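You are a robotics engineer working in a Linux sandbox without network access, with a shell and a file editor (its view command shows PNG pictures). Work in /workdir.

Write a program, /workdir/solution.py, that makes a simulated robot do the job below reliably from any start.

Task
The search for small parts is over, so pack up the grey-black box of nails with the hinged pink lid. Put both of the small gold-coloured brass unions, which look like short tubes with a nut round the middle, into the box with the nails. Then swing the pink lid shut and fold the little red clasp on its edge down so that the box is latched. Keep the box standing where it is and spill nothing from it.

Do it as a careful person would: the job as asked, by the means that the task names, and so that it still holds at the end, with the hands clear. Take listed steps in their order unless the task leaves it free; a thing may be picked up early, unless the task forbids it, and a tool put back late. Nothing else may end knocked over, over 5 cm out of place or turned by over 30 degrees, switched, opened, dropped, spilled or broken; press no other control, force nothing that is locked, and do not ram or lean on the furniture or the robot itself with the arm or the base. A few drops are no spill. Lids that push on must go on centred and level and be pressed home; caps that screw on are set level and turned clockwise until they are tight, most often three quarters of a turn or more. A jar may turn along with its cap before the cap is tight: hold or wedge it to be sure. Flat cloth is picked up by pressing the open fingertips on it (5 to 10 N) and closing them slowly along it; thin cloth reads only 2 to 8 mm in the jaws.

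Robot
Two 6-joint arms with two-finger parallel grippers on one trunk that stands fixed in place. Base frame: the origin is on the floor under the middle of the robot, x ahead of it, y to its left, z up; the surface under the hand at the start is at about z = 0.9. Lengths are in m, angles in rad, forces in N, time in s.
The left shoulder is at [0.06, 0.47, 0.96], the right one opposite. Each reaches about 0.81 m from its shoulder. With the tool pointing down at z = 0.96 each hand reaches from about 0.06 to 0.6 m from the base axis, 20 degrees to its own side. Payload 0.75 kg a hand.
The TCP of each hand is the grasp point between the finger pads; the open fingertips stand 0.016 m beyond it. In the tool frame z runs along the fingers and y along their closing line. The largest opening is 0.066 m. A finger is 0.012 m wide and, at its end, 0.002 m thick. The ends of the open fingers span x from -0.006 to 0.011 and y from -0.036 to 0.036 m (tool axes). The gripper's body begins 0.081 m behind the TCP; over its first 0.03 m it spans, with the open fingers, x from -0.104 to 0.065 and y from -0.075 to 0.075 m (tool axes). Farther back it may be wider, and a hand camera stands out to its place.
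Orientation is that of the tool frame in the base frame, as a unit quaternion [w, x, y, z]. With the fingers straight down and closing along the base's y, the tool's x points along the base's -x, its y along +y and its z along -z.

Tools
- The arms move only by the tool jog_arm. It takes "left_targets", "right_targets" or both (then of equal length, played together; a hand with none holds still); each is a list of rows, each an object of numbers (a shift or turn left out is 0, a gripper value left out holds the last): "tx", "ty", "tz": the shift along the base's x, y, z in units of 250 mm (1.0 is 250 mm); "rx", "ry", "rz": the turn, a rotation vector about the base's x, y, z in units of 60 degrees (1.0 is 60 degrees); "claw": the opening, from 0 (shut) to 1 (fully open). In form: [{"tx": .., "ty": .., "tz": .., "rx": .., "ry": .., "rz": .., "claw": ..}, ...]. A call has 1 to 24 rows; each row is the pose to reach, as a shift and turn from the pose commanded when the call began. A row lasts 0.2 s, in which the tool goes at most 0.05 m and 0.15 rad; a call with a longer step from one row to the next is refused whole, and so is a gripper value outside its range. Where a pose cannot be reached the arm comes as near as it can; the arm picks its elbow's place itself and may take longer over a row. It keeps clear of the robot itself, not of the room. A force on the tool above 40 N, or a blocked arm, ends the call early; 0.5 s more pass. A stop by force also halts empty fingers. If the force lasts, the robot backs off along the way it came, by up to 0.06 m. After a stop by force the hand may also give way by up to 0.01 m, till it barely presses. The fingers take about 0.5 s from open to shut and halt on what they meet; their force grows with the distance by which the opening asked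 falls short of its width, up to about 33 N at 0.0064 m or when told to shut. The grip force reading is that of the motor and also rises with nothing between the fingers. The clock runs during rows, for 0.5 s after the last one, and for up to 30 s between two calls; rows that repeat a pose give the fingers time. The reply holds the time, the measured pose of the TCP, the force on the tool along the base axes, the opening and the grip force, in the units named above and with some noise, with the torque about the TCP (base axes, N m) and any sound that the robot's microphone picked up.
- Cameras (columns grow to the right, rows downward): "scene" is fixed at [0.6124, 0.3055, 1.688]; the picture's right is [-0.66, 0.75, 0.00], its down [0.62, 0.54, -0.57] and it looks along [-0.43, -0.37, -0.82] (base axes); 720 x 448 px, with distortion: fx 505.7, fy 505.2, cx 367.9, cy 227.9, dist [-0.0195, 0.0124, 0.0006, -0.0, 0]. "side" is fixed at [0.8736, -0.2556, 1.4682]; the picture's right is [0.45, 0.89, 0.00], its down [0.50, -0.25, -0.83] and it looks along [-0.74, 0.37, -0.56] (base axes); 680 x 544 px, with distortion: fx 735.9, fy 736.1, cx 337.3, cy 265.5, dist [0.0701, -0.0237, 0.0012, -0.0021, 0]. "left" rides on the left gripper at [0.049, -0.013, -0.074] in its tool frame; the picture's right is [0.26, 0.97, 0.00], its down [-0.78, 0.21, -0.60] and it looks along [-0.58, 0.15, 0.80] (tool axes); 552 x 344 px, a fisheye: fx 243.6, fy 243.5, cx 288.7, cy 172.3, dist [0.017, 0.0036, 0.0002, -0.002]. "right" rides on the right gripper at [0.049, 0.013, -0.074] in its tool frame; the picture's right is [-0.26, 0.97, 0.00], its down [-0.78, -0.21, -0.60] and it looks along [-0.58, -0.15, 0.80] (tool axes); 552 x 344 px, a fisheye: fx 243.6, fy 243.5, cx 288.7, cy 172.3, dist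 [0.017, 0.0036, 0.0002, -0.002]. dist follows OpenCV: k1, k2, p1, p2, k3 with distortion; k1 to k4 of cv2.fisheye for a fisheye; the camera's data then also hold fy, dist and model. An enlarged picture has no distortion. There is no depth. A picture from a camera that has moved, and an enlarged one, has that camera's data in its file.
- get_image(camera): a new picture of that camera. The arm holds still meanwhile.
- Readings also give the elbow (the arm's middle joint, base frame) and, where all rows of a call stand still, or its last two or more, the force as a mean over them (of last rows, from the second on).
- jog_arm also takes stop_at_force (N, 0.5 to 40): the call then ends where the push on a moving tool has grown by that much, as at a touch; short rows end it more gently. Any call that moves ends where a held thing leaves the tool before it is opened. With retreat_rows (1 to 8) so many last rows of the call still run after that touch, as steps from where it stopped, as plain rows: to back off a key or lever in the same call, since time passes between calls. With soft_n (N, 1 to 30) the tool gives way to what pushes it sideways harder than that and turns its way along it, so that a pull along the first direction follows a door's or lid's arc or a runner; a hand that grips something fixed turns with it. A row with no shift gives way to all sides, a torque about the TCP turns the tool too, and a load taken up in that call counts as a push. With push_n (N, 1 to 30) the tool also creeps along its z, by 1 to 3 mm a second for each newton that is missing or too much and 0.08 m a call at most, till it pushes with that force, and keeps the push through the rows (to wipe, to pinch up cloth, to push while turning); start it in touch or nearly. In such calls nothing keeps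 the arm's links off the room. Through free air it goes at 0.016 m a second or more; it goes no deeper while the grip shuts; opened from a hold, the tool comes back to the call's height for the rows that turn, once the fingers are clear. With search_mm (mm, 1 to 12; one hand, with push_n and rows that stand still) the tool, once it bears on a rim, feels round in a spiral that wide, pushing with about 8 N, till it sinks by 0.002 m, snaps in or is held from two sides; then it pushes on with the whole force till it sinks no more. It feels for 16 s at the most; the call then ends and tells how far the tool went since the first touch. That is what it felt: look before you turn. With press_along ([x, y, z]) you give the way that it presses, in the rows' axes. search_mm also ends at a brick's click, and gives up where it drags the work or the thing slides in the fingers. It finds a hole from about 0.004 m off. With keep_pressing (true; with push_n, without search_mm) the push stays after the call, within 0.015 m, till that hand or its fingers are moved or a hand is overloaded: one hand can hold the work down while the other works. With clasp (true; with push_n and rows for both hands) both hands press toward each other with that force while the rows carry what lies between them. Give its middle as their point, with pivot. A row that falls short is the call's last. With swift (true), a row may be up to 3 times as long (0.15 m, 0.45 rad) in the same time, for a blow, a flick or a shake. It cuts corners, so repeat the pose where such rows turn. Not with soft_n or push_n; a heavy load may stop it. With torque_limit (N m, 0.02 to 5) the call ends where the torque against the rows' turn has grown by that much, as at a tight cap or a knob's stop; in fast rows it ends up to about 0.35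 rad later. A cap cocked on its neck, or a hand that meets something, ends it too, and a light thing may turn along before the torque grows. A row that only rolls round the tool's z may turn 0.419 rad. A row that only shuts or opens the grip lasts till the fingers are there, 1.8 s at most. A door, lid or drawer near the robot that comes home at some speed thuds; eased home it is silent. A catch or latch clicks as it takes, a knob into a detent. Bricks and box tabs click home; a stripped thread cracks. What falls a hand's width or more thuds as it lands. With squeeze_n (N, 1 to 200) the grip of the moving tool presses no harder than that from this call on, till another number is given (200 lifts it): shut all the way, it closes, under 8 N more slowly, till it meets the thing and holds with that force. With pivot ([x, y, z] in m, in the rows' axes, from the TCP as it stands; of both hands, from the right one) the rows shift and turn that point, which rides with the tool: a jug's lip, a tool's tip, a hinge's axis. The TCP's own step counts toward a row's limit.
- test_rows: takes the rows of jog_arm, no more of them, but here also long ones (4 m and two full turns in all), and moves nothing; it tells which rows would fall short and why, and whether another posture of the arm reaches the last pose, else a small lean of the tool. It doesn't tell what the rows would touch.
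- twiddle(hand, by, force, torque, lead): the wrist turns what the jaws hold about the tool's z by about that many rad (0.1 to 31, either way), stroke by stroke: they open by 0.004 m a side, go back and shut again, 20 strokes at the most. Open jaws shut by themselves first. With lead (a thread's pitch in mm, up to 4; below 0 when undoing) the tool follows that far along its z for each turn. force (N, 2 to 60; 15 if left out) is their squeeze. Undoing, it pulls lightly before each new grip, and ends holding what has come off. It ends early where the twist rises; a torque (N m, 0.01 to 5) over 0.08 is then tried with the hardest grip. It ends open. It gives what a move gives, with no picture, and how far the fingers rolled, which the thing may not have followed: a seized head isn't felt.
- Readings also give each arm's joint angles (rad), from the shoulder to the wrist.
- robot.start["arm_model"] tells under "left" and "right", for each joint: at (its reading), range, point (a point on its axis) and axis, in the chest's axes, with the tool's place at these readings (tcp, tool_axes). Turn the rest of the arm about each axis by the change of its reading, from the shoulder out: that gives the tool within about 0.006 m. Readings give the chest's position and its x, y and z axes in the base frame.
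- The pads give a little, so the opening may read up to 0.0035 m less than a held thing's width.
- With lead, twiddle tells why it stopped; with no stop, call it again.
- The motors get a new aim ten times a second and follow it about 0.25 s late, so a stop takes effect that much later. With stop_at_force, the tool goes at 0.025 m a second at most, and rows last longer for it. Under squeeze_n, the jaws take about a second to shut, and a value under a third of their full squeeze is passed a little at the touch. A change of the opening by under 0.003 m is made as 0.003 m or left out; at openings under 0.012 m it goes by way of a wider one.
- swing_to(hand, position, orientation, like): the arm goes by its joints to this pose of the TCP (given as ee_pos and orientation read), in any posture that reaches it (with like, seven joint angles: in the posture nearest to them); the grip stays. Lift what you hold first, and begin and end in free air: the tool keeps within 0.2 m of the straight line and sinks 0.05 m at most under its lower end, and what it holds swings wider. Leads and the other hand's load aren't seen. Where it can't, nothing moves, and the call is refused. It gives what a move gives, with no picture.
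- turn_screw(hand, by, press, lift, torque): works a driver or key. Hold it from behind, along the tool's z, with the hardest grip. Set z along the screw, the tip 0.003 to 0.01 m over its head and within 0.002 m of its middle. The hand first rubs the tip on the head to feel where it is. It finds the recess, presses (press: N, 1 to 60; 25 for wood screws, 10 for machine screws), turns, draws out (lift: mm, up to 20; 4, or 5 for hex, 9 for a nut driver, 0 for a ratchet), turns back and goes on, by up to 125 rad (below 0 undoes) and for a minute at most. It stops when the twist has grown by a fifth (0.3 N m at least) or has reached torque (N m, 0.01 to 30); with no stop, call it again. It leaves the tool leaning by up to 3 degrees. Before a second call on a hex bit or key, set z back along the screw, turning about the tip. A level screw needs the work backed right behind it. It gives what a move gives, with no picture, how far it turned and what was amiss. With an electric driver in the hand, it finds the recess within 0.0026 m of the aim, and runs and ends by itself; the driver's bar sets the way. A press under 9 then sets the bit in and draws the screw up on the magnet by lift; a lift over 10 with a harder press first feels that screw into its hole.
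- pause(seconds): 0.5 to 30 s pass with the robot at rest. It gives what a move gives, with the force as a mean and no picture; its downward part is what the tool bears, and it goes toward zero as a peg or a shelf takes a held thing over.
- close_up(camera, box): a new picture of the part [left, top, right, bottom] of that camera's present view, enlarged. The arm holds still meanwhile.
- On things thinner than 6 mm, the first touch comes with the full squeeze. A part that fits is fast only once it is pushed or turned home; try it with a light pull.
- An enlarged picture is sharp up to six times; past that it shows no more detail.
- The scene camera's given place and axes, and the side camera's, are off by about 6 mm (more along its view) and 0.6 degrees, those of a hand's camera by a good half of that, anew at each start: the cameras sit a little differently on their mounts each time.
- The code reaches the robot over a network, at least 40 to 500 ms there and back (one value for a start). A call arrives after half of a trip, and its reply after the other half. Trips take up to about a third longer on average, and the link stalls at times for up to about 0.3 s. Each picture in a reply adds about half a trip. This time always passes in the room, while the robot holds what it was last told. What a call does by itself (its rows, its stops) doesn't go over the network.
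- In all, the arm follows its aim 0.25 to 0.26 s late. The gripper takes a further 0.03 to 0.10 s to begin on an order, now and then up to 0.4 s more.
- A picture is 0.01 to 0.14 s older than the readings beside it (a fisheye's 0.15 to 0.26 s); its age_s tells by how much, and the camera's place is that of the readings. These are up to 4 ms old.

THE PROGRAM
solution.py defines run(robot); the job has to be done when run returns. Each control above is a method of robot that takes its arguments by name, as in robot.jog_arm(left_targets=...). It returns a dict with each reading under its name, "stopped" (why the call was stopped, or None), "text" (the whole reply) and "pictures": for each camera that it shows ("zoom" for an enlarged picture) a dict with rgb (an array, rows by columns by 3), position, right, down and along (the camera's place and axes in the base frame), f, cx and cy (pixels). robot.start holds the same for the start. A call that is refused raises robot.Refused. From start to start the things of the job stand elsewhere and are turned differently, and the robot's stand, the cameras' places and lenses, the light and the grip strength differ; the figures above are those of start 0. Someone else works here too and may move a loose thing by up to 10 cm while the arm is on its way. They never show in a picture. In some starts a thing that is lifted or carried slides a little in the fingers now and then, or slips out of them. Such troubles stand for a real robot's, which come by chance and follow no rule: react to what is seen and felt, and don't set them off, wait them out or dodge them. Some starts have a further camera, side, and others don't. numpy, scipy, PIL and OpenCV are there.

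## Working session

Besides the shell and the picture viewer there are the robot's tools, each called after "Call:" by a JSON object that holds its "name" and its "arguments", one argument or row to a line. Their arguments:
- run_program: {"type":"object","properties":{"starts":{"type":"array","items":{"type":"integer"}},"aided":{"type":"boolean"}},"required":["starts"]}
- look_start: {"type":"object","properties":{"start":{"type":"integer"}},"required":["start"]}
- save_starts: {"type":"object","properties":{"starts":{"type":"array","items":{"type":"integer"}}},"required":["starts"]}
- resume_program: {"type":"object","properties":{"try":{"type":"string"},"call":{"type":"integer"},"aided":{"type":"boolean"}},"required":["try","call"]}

Start 0 reads:
time: 0.0
left_ee_pos: [0.271, 0.104, 1.1334]
left_orientation: [-0.003, 0.001, 1.0, 0.005]
left_force: [0.5, -0.1, 0.1]
left_torque: [-0.03, -0.03, -0.01]
left_grip_width: 0.0661
left_finger_force: 0.0
left_joint angles: [1.047, 0.29, 0.0, 0.932, 0.0, 1.932, 1.045]
left_elbow: [0.1307, 0.3461, 1.2299]
right_ee_pos: [0.2629, -0.1224, 1.1557]
right_orientation: [-0.002, 0.001, 1.0, -0.004]
right_force: [0.0, 1.4, -0.8]
right_torque: [0.0, -0.06, -0.01]
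right_grip_width: 0.0661
right_finger_force: 0.1
right_joint angles: [1.042, 0.237, 0.0, 0.929, 0.0, 1.984, 1.042]
right_elbow: [0.1251, -0.3591, 1.2371]
chest position: [0.0, 0.0, 0.9599]
chest axes: [[1.0, -0.0002, 0.0], [0.0002, 1.0, 0.0], [0.0, 0.0, 1.0]]
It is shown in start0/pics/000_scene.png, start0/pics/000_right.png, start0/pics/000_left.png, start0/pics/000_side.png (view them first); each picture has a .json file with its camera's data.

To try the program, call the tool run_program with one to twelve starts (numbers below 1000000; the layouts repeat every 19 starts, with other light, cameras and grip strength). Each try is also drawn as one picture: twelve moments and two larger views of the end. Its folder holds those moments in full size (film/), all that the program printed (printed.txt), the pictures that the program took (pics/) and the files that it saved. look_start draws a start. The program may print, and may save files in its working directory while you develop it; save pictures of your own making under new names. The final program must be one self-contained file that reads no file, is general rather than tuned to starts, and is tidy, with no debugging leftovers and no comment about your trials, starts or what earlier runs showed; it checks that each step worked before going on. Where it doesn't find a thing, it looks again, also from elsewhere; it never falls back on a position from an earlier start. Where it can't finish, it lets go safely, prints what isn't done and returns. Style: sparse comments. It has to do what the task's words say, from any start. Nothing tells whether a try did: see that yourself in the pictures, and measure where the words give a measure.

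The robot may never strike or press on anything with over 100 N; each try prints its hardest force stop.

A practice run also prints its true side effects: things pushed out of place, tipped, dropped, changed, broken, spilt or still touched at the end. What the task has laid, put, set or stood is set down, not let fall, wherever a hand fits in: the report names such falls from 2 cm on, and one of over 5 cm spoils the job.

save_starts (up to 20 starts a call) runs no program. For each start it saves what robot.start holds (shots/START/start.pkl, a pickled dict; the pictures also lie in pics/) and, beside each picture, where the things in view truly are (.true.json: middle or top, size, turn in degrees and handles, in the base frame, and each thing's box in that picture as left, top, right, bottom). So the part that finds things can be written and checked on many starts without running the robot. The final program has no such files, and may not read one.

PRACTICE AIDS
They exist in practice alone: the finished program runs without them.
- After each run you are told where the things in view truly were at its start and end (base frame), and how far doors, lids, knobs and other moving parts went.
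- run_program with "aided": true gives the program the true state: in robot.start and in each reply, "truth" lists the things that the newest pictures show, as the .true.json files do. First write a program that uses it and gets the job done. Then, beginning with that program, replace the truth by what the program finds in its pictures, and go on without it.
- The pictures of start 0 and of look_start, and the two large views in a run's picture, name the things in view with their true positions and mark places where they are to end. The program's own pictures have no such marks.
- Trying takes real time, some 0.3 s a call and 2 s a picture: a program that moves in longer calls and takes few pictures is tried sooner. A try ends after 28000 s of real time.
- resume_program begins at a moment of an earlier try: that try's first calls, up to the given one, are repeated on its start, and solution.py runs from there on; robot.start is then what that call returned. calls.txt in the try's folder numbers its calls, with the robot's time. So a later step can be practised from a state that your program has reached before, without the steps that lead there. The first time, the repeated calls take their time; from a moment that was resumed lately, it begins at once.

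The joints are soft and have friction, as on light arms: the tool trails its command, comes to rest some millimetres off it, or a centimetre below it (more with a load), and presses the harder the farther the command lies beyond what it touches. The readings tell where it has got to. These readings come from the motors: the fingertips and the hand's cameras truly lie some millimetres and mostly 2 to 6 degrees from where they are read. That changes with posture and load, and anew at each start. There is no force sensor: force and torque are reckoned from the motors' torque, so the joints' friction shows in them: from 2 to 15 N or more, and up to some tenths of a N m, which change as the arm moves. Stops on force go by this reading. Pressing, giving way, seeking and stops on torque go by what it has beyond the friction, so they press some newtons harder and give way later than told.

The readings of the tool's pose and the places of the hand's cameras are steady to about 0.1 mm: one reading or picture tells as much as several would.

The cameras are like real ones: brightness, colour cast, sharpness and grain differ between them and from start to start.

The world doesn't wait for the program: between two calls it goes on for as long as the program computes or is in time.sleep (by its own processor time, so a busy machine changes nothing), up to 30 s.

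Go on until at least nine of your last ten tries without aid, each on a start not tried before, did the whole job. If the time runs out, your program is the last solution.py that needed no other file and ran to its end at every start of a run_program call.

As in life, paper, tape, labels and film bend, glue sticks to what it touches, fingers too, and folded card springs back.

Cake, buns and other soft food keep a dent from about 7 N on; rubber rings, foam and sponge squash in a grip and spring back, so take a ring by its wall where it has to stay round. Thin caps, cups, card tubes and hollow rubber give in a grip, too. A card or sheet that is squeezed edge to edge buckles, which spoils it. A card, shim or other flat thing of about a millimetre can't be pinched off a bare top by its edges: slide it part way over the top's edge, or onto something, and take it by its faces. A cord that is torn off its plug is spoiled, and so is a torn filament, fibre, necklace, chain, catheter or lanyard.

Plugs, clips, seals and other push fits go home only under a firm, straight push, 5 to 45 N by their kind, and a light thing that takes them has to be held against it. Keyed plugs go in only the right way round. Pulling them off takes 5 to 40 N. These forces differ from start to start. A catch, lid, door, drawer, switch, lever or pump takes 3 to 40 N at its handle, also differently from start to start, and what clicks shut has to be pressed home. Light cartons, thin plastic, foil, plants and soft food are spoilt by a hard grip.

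```bash
cd /workdir; ls -laR . | head -50; for f in start0/pics/*.json; do echo $f; cat $f; echo; done; nproc; free -g; python3 -c "import numpy, scipy, cv2, PIL; print(numpy.__version__, scipy.__version__, cv2.__version__, PIL.__version__)"; pip list 2>/dev/null
```

```text
.:
total 16
drwxr-xr-x  4 agent agent 4096 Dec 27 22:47 .
drwxr-xr-x 22 root  root  4096 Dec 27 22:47 ..
drwxr-xr-x  2 agent agent 4096 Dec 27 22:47 pics
drwxr-xr-x  3 agent agent 4096 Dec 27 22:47 start0

./pics:
total 8
drwxr-xr-x 2 agent agent 4096 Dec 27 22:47 .
drwxr-xr-x 4 agent agent 4096 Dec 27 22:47 ..

./start0:
total 12
drwxr-xr-x 3 agent agent 4096 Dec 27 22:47 .
drwxr-xr-x 4 agent agent 4096 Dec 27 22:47 ..
drwxr-xr-x 2 agent agent 4096 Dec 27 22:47 pics

./start0/pics:
total 1588
drwxr-xr-x 2 agent agent   4096 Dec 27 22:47 .
drwxr-xr-x 3 agent agent   4096 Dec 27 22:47 ..
-rw-r--r-- 1 agent agent    271 Jan  1  1970 000_left.json
-rw-r--r-- 1 agent agent 291804 Jan  1  1970 000_left.png
-rw-r--r-- 1 agent agent    275 Jan  1  1970 000_right.json
-rw-r--r-- 1 agent agent 273987 Jan  1  1970 000_right.png
-rw-r--r-- 1 agent agent    272 Jan  1  1970 000_scene.json
-rw-r--r-- 1 agent agent 510855 Jan  1  1970 000_scene.png
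-rw-r--r-- 1 agent agent    274 Jan  1  1970 000_side.json
-rw-r--r-- 1 agent agent 516927 Jan  1  1970 000_side.png
start0/pics/000_left.json
{"position": [0.2221, 0.0911, 1.2069], "right": [-0.2542, 0.9671, 0.0116], "down": [0.779, 0.1976, 0.5951], "along": [0.5733, 0.1602, -0.8035], "f": 243.6, "cx": 288.7, "cy": 172.3, "fy": 243.5, "dist": [0.017, 0.0036, 0.0002, -0.002], "model": "fisheye", "age_s": 0.159}
start0/pics/000_right.json
{"position": [0.2152, -0.1091, 1.2304], "right": [0.2569, 0.9664, -0.0085], "down": [0.7778, -0.2015, 0.5953], "along": [0.5736, -0.1595, -0.8035], "f": 243.6, "cx": 288.7, "cy": 172.3, "fy": 243.5, "dist": [0.017, 0.0036, 0.0002, -0.002], "model": "fisheye", "age_s": 0.192}
start0/pics/000_scene.json
{"position": [0.6124, 0.3055, 1.688], "right": [-0.6567, 0.7541, 0.0], "down": [0.622, 0.5416, -0.5655], "along": [-0.4264, -0.3713, -0.8248], "f": 505.7, "cx": 367.9, "cy": 227.9, "fy": 505.2, "dist": [-0.0195, 0.0124, 0.0006, -0.0, 0], "model": "radial", "age_s": 0.107}
start0/pics/000_side.json
{"position": [0.8736, -0.2556, 1.4682], "right": [0.45, 0.893, 0.0], "down": [0.5007, -0.2523, -0.8281], "along": [-0.7395, 0.3726, -0.5606], "f": 735.9, "cx": 337.3, "cy": 265.5, "fy": 736.1, "dist": [0.0701, -0.0237, 0.0012, -0.0021, 0], "model": "radial", "age_s": 0.092}
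2
               total        used        free      shared  buff/cache   available
Mem:               3           0           3           0           0           3
Swap:              0           0           0
2.3.5 1.16.1 4.12.0 12.3.0
```

View /workdir/start0/pics/000_scene.png

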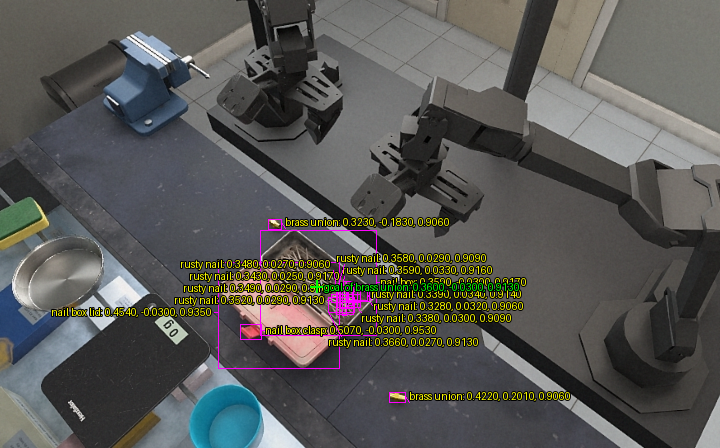

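View /workdir/start0/pics/000_side.png

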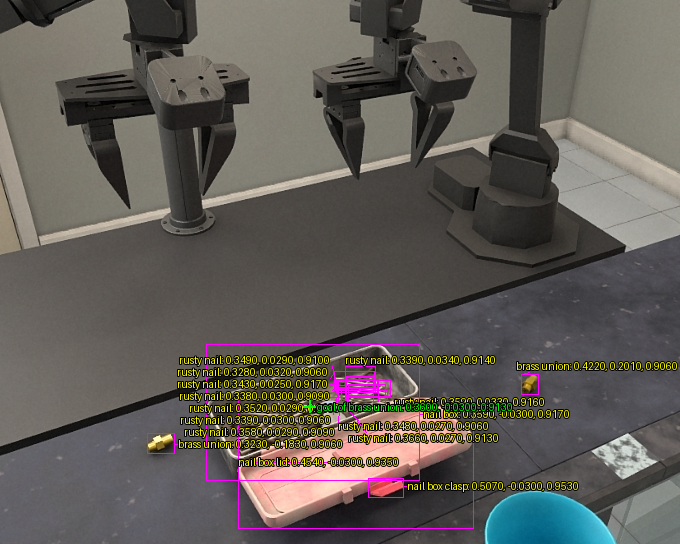

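View /workdir/start0/pics/000_left.png

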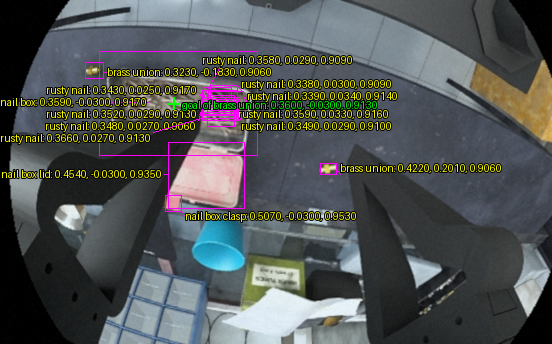

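View /workdir/start0/pics/000_right.png

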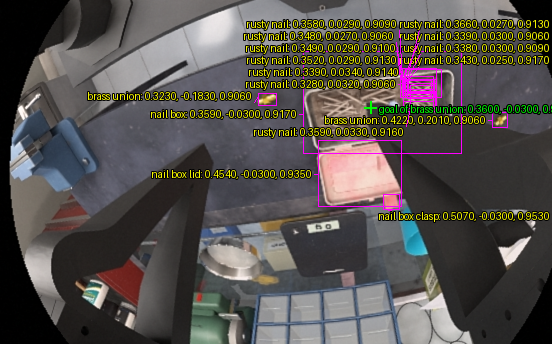

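Call:
{"name": "save_starts", "arguments": {
  "starts": [0,1,2,3,4,5,6,7,8,9,10,11,12,13,14,15,16,17,18,19]
}}

```text
shots/0: start.pkl, pics/000_scene.true.json, pics/000_right.true.json, pics/000_left.true.json, pics/000_side.true.json
shots/1: start.pkl, pics/000_scene.true.json, pics/000_right.true.json, pics/000_left.true.json, pics/000_side.true.json
shots/2: start.pkl, pics/000_scene.true.json, pics/000_right.true.json, pics/000_left.true.json, pics/000_side.true.json
shots/3: start.pkl, pics/000_scene.true.json, pics/000_right.true.json, pics/000_left.true.json, pics/000_side.true.json
shots/4: start.pkl, pics/000_scene.true.json, pics/000_right.true.json, pics/000_left.true.json, pics/000_side.true.json
shots/5: start.pkl, pics/000_scene.true.json, pics/000_right.true.json, pics/000_left.true.json, pics/000_side.true.json
shots/6: start.pkl, pics/000_scene.true.json, pics/000_right.true.json, pics/000_left.true.json, pics/000_side.true.json
shots/7: start.pkl, pics/000_scene.true.json, pics/000_right.true.json, pics/000_left.true.json, pics/000_side.true.json
shots/8: start.pkl, pics/000_scene.true.json, pics/000_right.true.json, pics/000_left.true.json, pics/000_side.true.json
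shots/9: start.pkl, pics/000_scene.true.json, pics/000_right.true.json, pics/000_left.true.json, pics/000_side.true.json
shots/10: start.pkl, pics/000_scene.true.json, pics/000_right.true.json, pics/000_left.true.json, pics/000_side.true.json
shots/11: start.pkl, pics/000_scene.true.json, pics/000_right.true.json, pics/000_left.true.json, pics/000_side.true.json
shots/12: start.pkl, pics/000_scene.true.json, pics/000_right.true.json, pics/000_left.true.json, pics/000_side.true.json
shots/13: start.pkl, pics/000_scene.true.json, pics/000_right.true.json, pics/000_left.true.json, pics/000_side.true.json
shots/14: start.pkl, pics/000_scene.true.json, pics/000_right.true.json, pics/000_left.true.json, pics/000_side.true.json
shots/15: start.pkl, pics/000_scene.true.json, pics/000_right.true.json, pics/000_left.true.json, pics/000_side.true.json
shots/16: start.pkl, pics/000_scene.true.json, pics/000_right.true.json, pics/000_left.true.json, pics/000_side.true.json
shots/17: start.pkl, pics/000_scene.true.json, pics/000_right.true.json, pics/000_left.true.json, pics/000_side.true.json
shots/18: start.pkl, pics/000_scene.true.json, pics/000_right.true.json, pics/000_left.true.json, pics/000_side.true.json
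shots/19: start.pkl, pics/000_scene.true.json, pics/000_right.true.json, pics/000_left.true.json, pics/000_side.true.json
```

```bash
cd /workdir; ls -R shots/0; cat shots/0/pics/000_scene.true.json; echo; python3 -c "
import pickle, numpy as np
d=pickle.load(open('shots/0/start.pkl','rb'))
for k,v in d.items():
    if k=='pictures':
        for c,p in v.items(): print(c,{a:(b if a!='rgb' else b.shape) for a,b in p.items()})
    else: print(k,':',v)
"
```

```text
shots/0:
pics
start.pkl

shots/0/pics:
000_left.json
000_left.png
000_left.true.json
000_right.json
000_right.png
000_right.true.json
000_scene.json
000_scene.png
000_scene.true.json
000_side.json
000_side.png
000_side.true.json
{"time_s": 0.0, "things": [{"name": "brass union", "centre": [0.422, 0.201, 0.906], "size": [0.024, 0.014, 0.012], "yaw": 118.0, "tilt": 0, "foot_top_z": [0.9, 0.912], "box": [389, 392, 405, 402]}, {"name": "nail box", "centre": [0.359, -0.03, 0.917], "size": [0.205, 0.091, 0.034], "yaw": -90.0, "tilt": 0, "foot_top_z": [0.9, 0.934], "box": [260, 230, 376, 335]}, {"name": "brass union", "centre": [0.323, -0.183, 0.906], "size": [0.024, 0.014, 0.012], "yaw": 96.0, "tilt": 0, "foot_top_z": [0.9, 0.912], "box": [268, 219, 281, 229]}, {"name": "nail box lid", "centre": [0.454, -0.03, 0.935], "handles": [[0.497, -0.062, 0.95]], "moves": "turns", "axis": [0.0, 1.0, 0.0], "pivot": [0.406, -0.03, 0.935], "now": 166.0, "shut_open": [0.0, 166.0], "box": [218, 262, 339, 368]}, {"name": "nail box clasp", "centre": [0.507, -0.03, 0.953], "handles": [[0.515, -0.03, 0.96]], "moves": "turns", "axis": [0.0, 1.0, 0.0], "pivot": [0.496, -0.03, 0.948], "now": 60.0, "shut_open": [0.0, 60.0], "box": [240, 324, 261, 339]}, {"name": "rusty nail", "centre": [0.339, 0.034, 0.914], "size": [0.05, 0.006, 0.006],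 "yaw": -65.0, "tilt": 5, "foot_top_z": [0.91, 0.917], "box": [340, 291, 367, 300]}, {"name": "rusty nail", "centre": [0.343, 0.025, 0.917], "size": [0.045, 0.006, 0.006], "yaw": -128.0, "tilt": 4, "foot_top_z": [0.912, 0.922], "box": [346, 281, 352, 305]}, {"name": "rusty nail", "centre": [0.328, 0.032, 0.906], "size": [0.05, 0.006, 0.006], "yaw": -88.0, "tilt": 2, "foot_top_z": [0.902, 0.91], "box": [347, 284, 369, 301]}, {"name": "rusty nail", "centre": [0.359, 0.033, 0.916], "size": [0.05, 0.006, 0.006], "yaw": 45.0, "tilt": 4, "foot_top_z": [0.912, 0.92], "box": [342, 288, 346, 315]}, {"name": "rusty nail", "centre": [0.338, 0.03, 0.909], "size": [0.045, 0.006, 0.006], "yaw": -124.0, "tilt": 2, "foot_top_z": [0.906, 0.913], "box": [348, 284, 357, 307]}, {"name": "rusty nail", "centre": [0.352, 0.029, 0.913], "size": [0.05, 0.006, 0.006], "yaw": 120.0, "tilt": 5, "foot_top_z": [0.91, 0.916], "box": [331, 294, 360, 302]}, {"name": "rusty nail", "centre": [0.349, 0.029, 0.91], "size": [0.05, 0.006, 0.006], "yaw": 67.0, "tilt": 4, "foot_top_z": [0.905, 0.915], "box": [340, 285, 353, 308]}, {"name": "rusty nail", "centre": [0.339, 0.03, 0.906], "size": [0.045, 0.006, 0.006], "yaw": 93.0, "tilt": 2, "foot_top_z": [0.902, 0.91]}, {"name": "rusty nail", "centre": [0.348, 0.027, 0.906], "size": [0.05, 0.006, 0.006], "yaw": -85.0, "tilt": 2, "foot_top_z": [0.902, 0.91], "box": [337, 291, 360, 307]}, {"name": "rusty nail", "centre": [0.366, 0.027, 0.913], "size": [0.05, 0.006, 0.006], "yaw": -77.0, "tilt": 4, "foot_top_z": [0.909, 0.916], "box": [328, 297, 354, 312]}, {"name": "rusty nail", "centre": [0.358, 0.029, 0.909], "size": [0.05, 0.006, 0.006], "yaw": -106.0, "tilt": 3, "foot_top_z": [0.906, 0.913], "box": [336, 291, 353, 314]}]}
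stopped : None
text : time: 0.0
left_ee_pos: [0.271, 0.104, 1.1334]
left_orientation: [-0.003, 0.001, 1.0, 0.005]
left_force: [0.5, -0.1, 0.1]
left_torque: [-0.03, -0.03, -0.01]
left_grip_width: 0.0661
left_finger_force: 0.0
left_joint angles: [1.047, 0.29, 0.0, 0.932, 0.0, 1.932, 1.045]
left_elbow: [0.1307, 0.3461, 1.2299]
right_ee_pos: [0.2629, -0.1224, 1.1557]
right_orientation: [-0.002, 0.001, 1.0, -0.004]
right_force: [0.0, 1.4, -0.8]
right_torque: [0.0, -0.06, -0.01]
right_grip_width: 0.0661
right_finger_force: 0.1
right_joint angles: [1.042, 0.237, 0.0, 0.929, 0.0, 1.984, 1.042]
right_elbow: [0.1251, -0.3591, 1.2371]
chest position: [0.0, 0.0, 0.9599]
chest axes: [[1.0, -0.0002, 0.0], [0.0002, 1.0, 0.0], [0.0, 0.0, 1.0]]
time : 0.0
left_ee_pos : [0.271, 0.104, 1.1334]
left_orientation : [-0.003, 0.001, 1.0, 0.005]
left_force : [0.5, -0.1, 0.1]
left_torque : [-0.03, -0.03, -0.01]
left_grip_width : 0.0661
left_finger_force : 0.0
left_joint angles : [1.047, 0.29, 0.0, 0.932, 0.0, 1.932, 1.045]
left_elbow : [0.1307, 0.3461, 1.2299]
right_ee_pos : [0.2629, -0.1224, 1.1557]
right_orientation : [-0.002, 0.001, 1.0, -0.004]
right_force : [0.0, 1.4, -0.8]
right_torque : [0.0, -0.06, -0.01]
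right_grip_width : 0.0661
right_finger_force : 0.1
right_joint angles : [1.042, 0.237, 0.0, 0.929, 0.0, 1.984, 1.042]
right_elbow : [0.1251, -0.3591, 1.2371]
chest position : [0.0, 0.0, 0.9599]
chest axes : [[1.0, -0.0002, 0.0], [0.0002, 1.0, 0.0], [0.0, 0.0, 1.0]]
scene {'position': array([0.6124, 0.3055, 1.688 ]), 'right': array([-0.6567,  0.7541,  0.    ]), 'down': array([ 0.622 ,  0.5416, -0.5655]), 'along': array([-0.4264, -0.3713, -0.8248]), 'f': 505.7, 'cx': 367.9, 'cy': 227.9, 'fy': 505.2, 'dist': array([-0.0195,  0.0124,  0.0006, -0.    ,  0.    ]), 'model': 'radial', 'age_s': 0.107, 'rgb': (448, 720, 3)}
right {'position': array([ 0.2152, -0.1091,  1.2304]), 'right': array([ 0.2569,  0.9664, -0.0085]), 'down': array([ 0.7778, -0.2015,  0.5953]), 'along': array([ 0.5736, -0.1595, -0.8035]), 'f': 243.6, 'cx': 288.7, 'cy': 172.3, 'fy': 243.5, 'dist': array([ 0.017 ,  0.0036,  0.0002, -0.002 ]), 'model': 'fisheye', 'age_s': 0.192, 'rgb': (344, 552, 3)}
left {'position': array([0.2221, 0.0911, 1.2069]), 'right': array([-0.2542,  0.9671,  0.0116]), 'down': array([0.779 , 0.1976, 0.5951]), 'along': array([ 0.5733,  0.1602, -0.8035]), 'f': 243.6, 'cx': 288.7, 'cy': 172.3, 'fy': 243.5, 'dist': array([ 0.017 ,  0.0036,  0.0002, -0.002 ]), 'model': 'fisheye', 'age_s': 0.159, 'rgb': (344, 552, 3)}
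side {'position': array([ 0.8736, -0.2556,  1.4682]), 'right': array([0.45 , 0.893, 0.   ]), 'down': array([ 0.5007, -0.2523, -0.8281]), 'along': array([-0.7395,  0.3726, -0.5606]), 'f': 735.9, 'cx': 337.3, 'cy': 265.5, 'fy': 736.1, 'dist': array([ 0.0701, -0.0237,  0.0012, -0.0021,  0.    ]), 'model': 'radial', 'age_s': 0.092, 'rgb': (544, 680, 3)}
arm_model : {'left': {'at': [1.04755, 0.28972, 0.0, 0.93183, 0.00017, 1.93208, 1.04528], 'range': [[-3.05433, 3.05433], [-1.81514, 1.22173], [0.0, 0.0], [0.03491, 3.10669], [-3.05433, 3.05433], [-1.8326, 2.19911], [-3.05433, 3.05433]], 'point': [[0.06, 0.47, -0.0481], [0.06, 0.47, 0.0], [0.06, 0.47, 0.0], [0.1314, 0.3463, 0.2705], [0.2253, 0.1835, 0.3389], [0.2722, 0.1022, 0.3731], [0.2716, 0.1032, 0.2684]], 'axis': [[0.0, 0.0, -1.0], [0.8662, 0.4998, 0.0], [0.0, 0.0, 0.0], [0.8662, 0.4998, 0.0], [-0.4696, 0.8139, -0.3421], [0.8662, 0.4997, -0.0002], [0.0062, -0.0103, 0.9999]], 'slides': [False, False, False, False, False, False, False], 'tcp': [0.2711, 0.1042, 0.1734], 'tool_axes': [[-1.0, 0.0014, 0.0054], [0.0014, 0.9999, 0.0103], [-0.0054, 0.0103, -0.9999]]}, 'right': {'at': [1.04231, 0.23806, 0.0, 0.92834, 0.00017, 1.98461, 1.04231], 'range': [[-3.05433, 3.05433], [-1.81514, 1.22173], [0.0, 0.0], [0.03491, 3.10669], [-3.05433, 3.05433], [-1.8326, 2.19911], [-3.05433, 3.05433]], 'point': [[0.06, -0.47, -0.048], [0.06, -0.47, 0.0], [0.06, -0.47, 0.0], [0.1248, -0.3589, 0.2775], [0.2176, -0.2001, 0.3562], [0.2639, -0.1207, 0.3955], [0.2634, -0.1216, 0.2908]], 'axis': [[0.0, 0.0, 1.0], [-0.8636, 0.5042, 0.0], [0.0, 0.0, 0.0], [-0.8636, 0.5042, 0.0], [0.4635, 0.7939, 0.3934], [-0.8636, 0.5042, 0.0001], [-0.0049, -0.0081, -1.0]], 'slides': [False, False, False, False, False, False, False], 'tcp': [0.263, -0.1224, 0.1958], 'tool_axes':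 [[-1.0, 0.0007, 0.0041], [0.0007, 1.0, -0.0081], [-0.0041, -0.0081, -1.0]]}}
```

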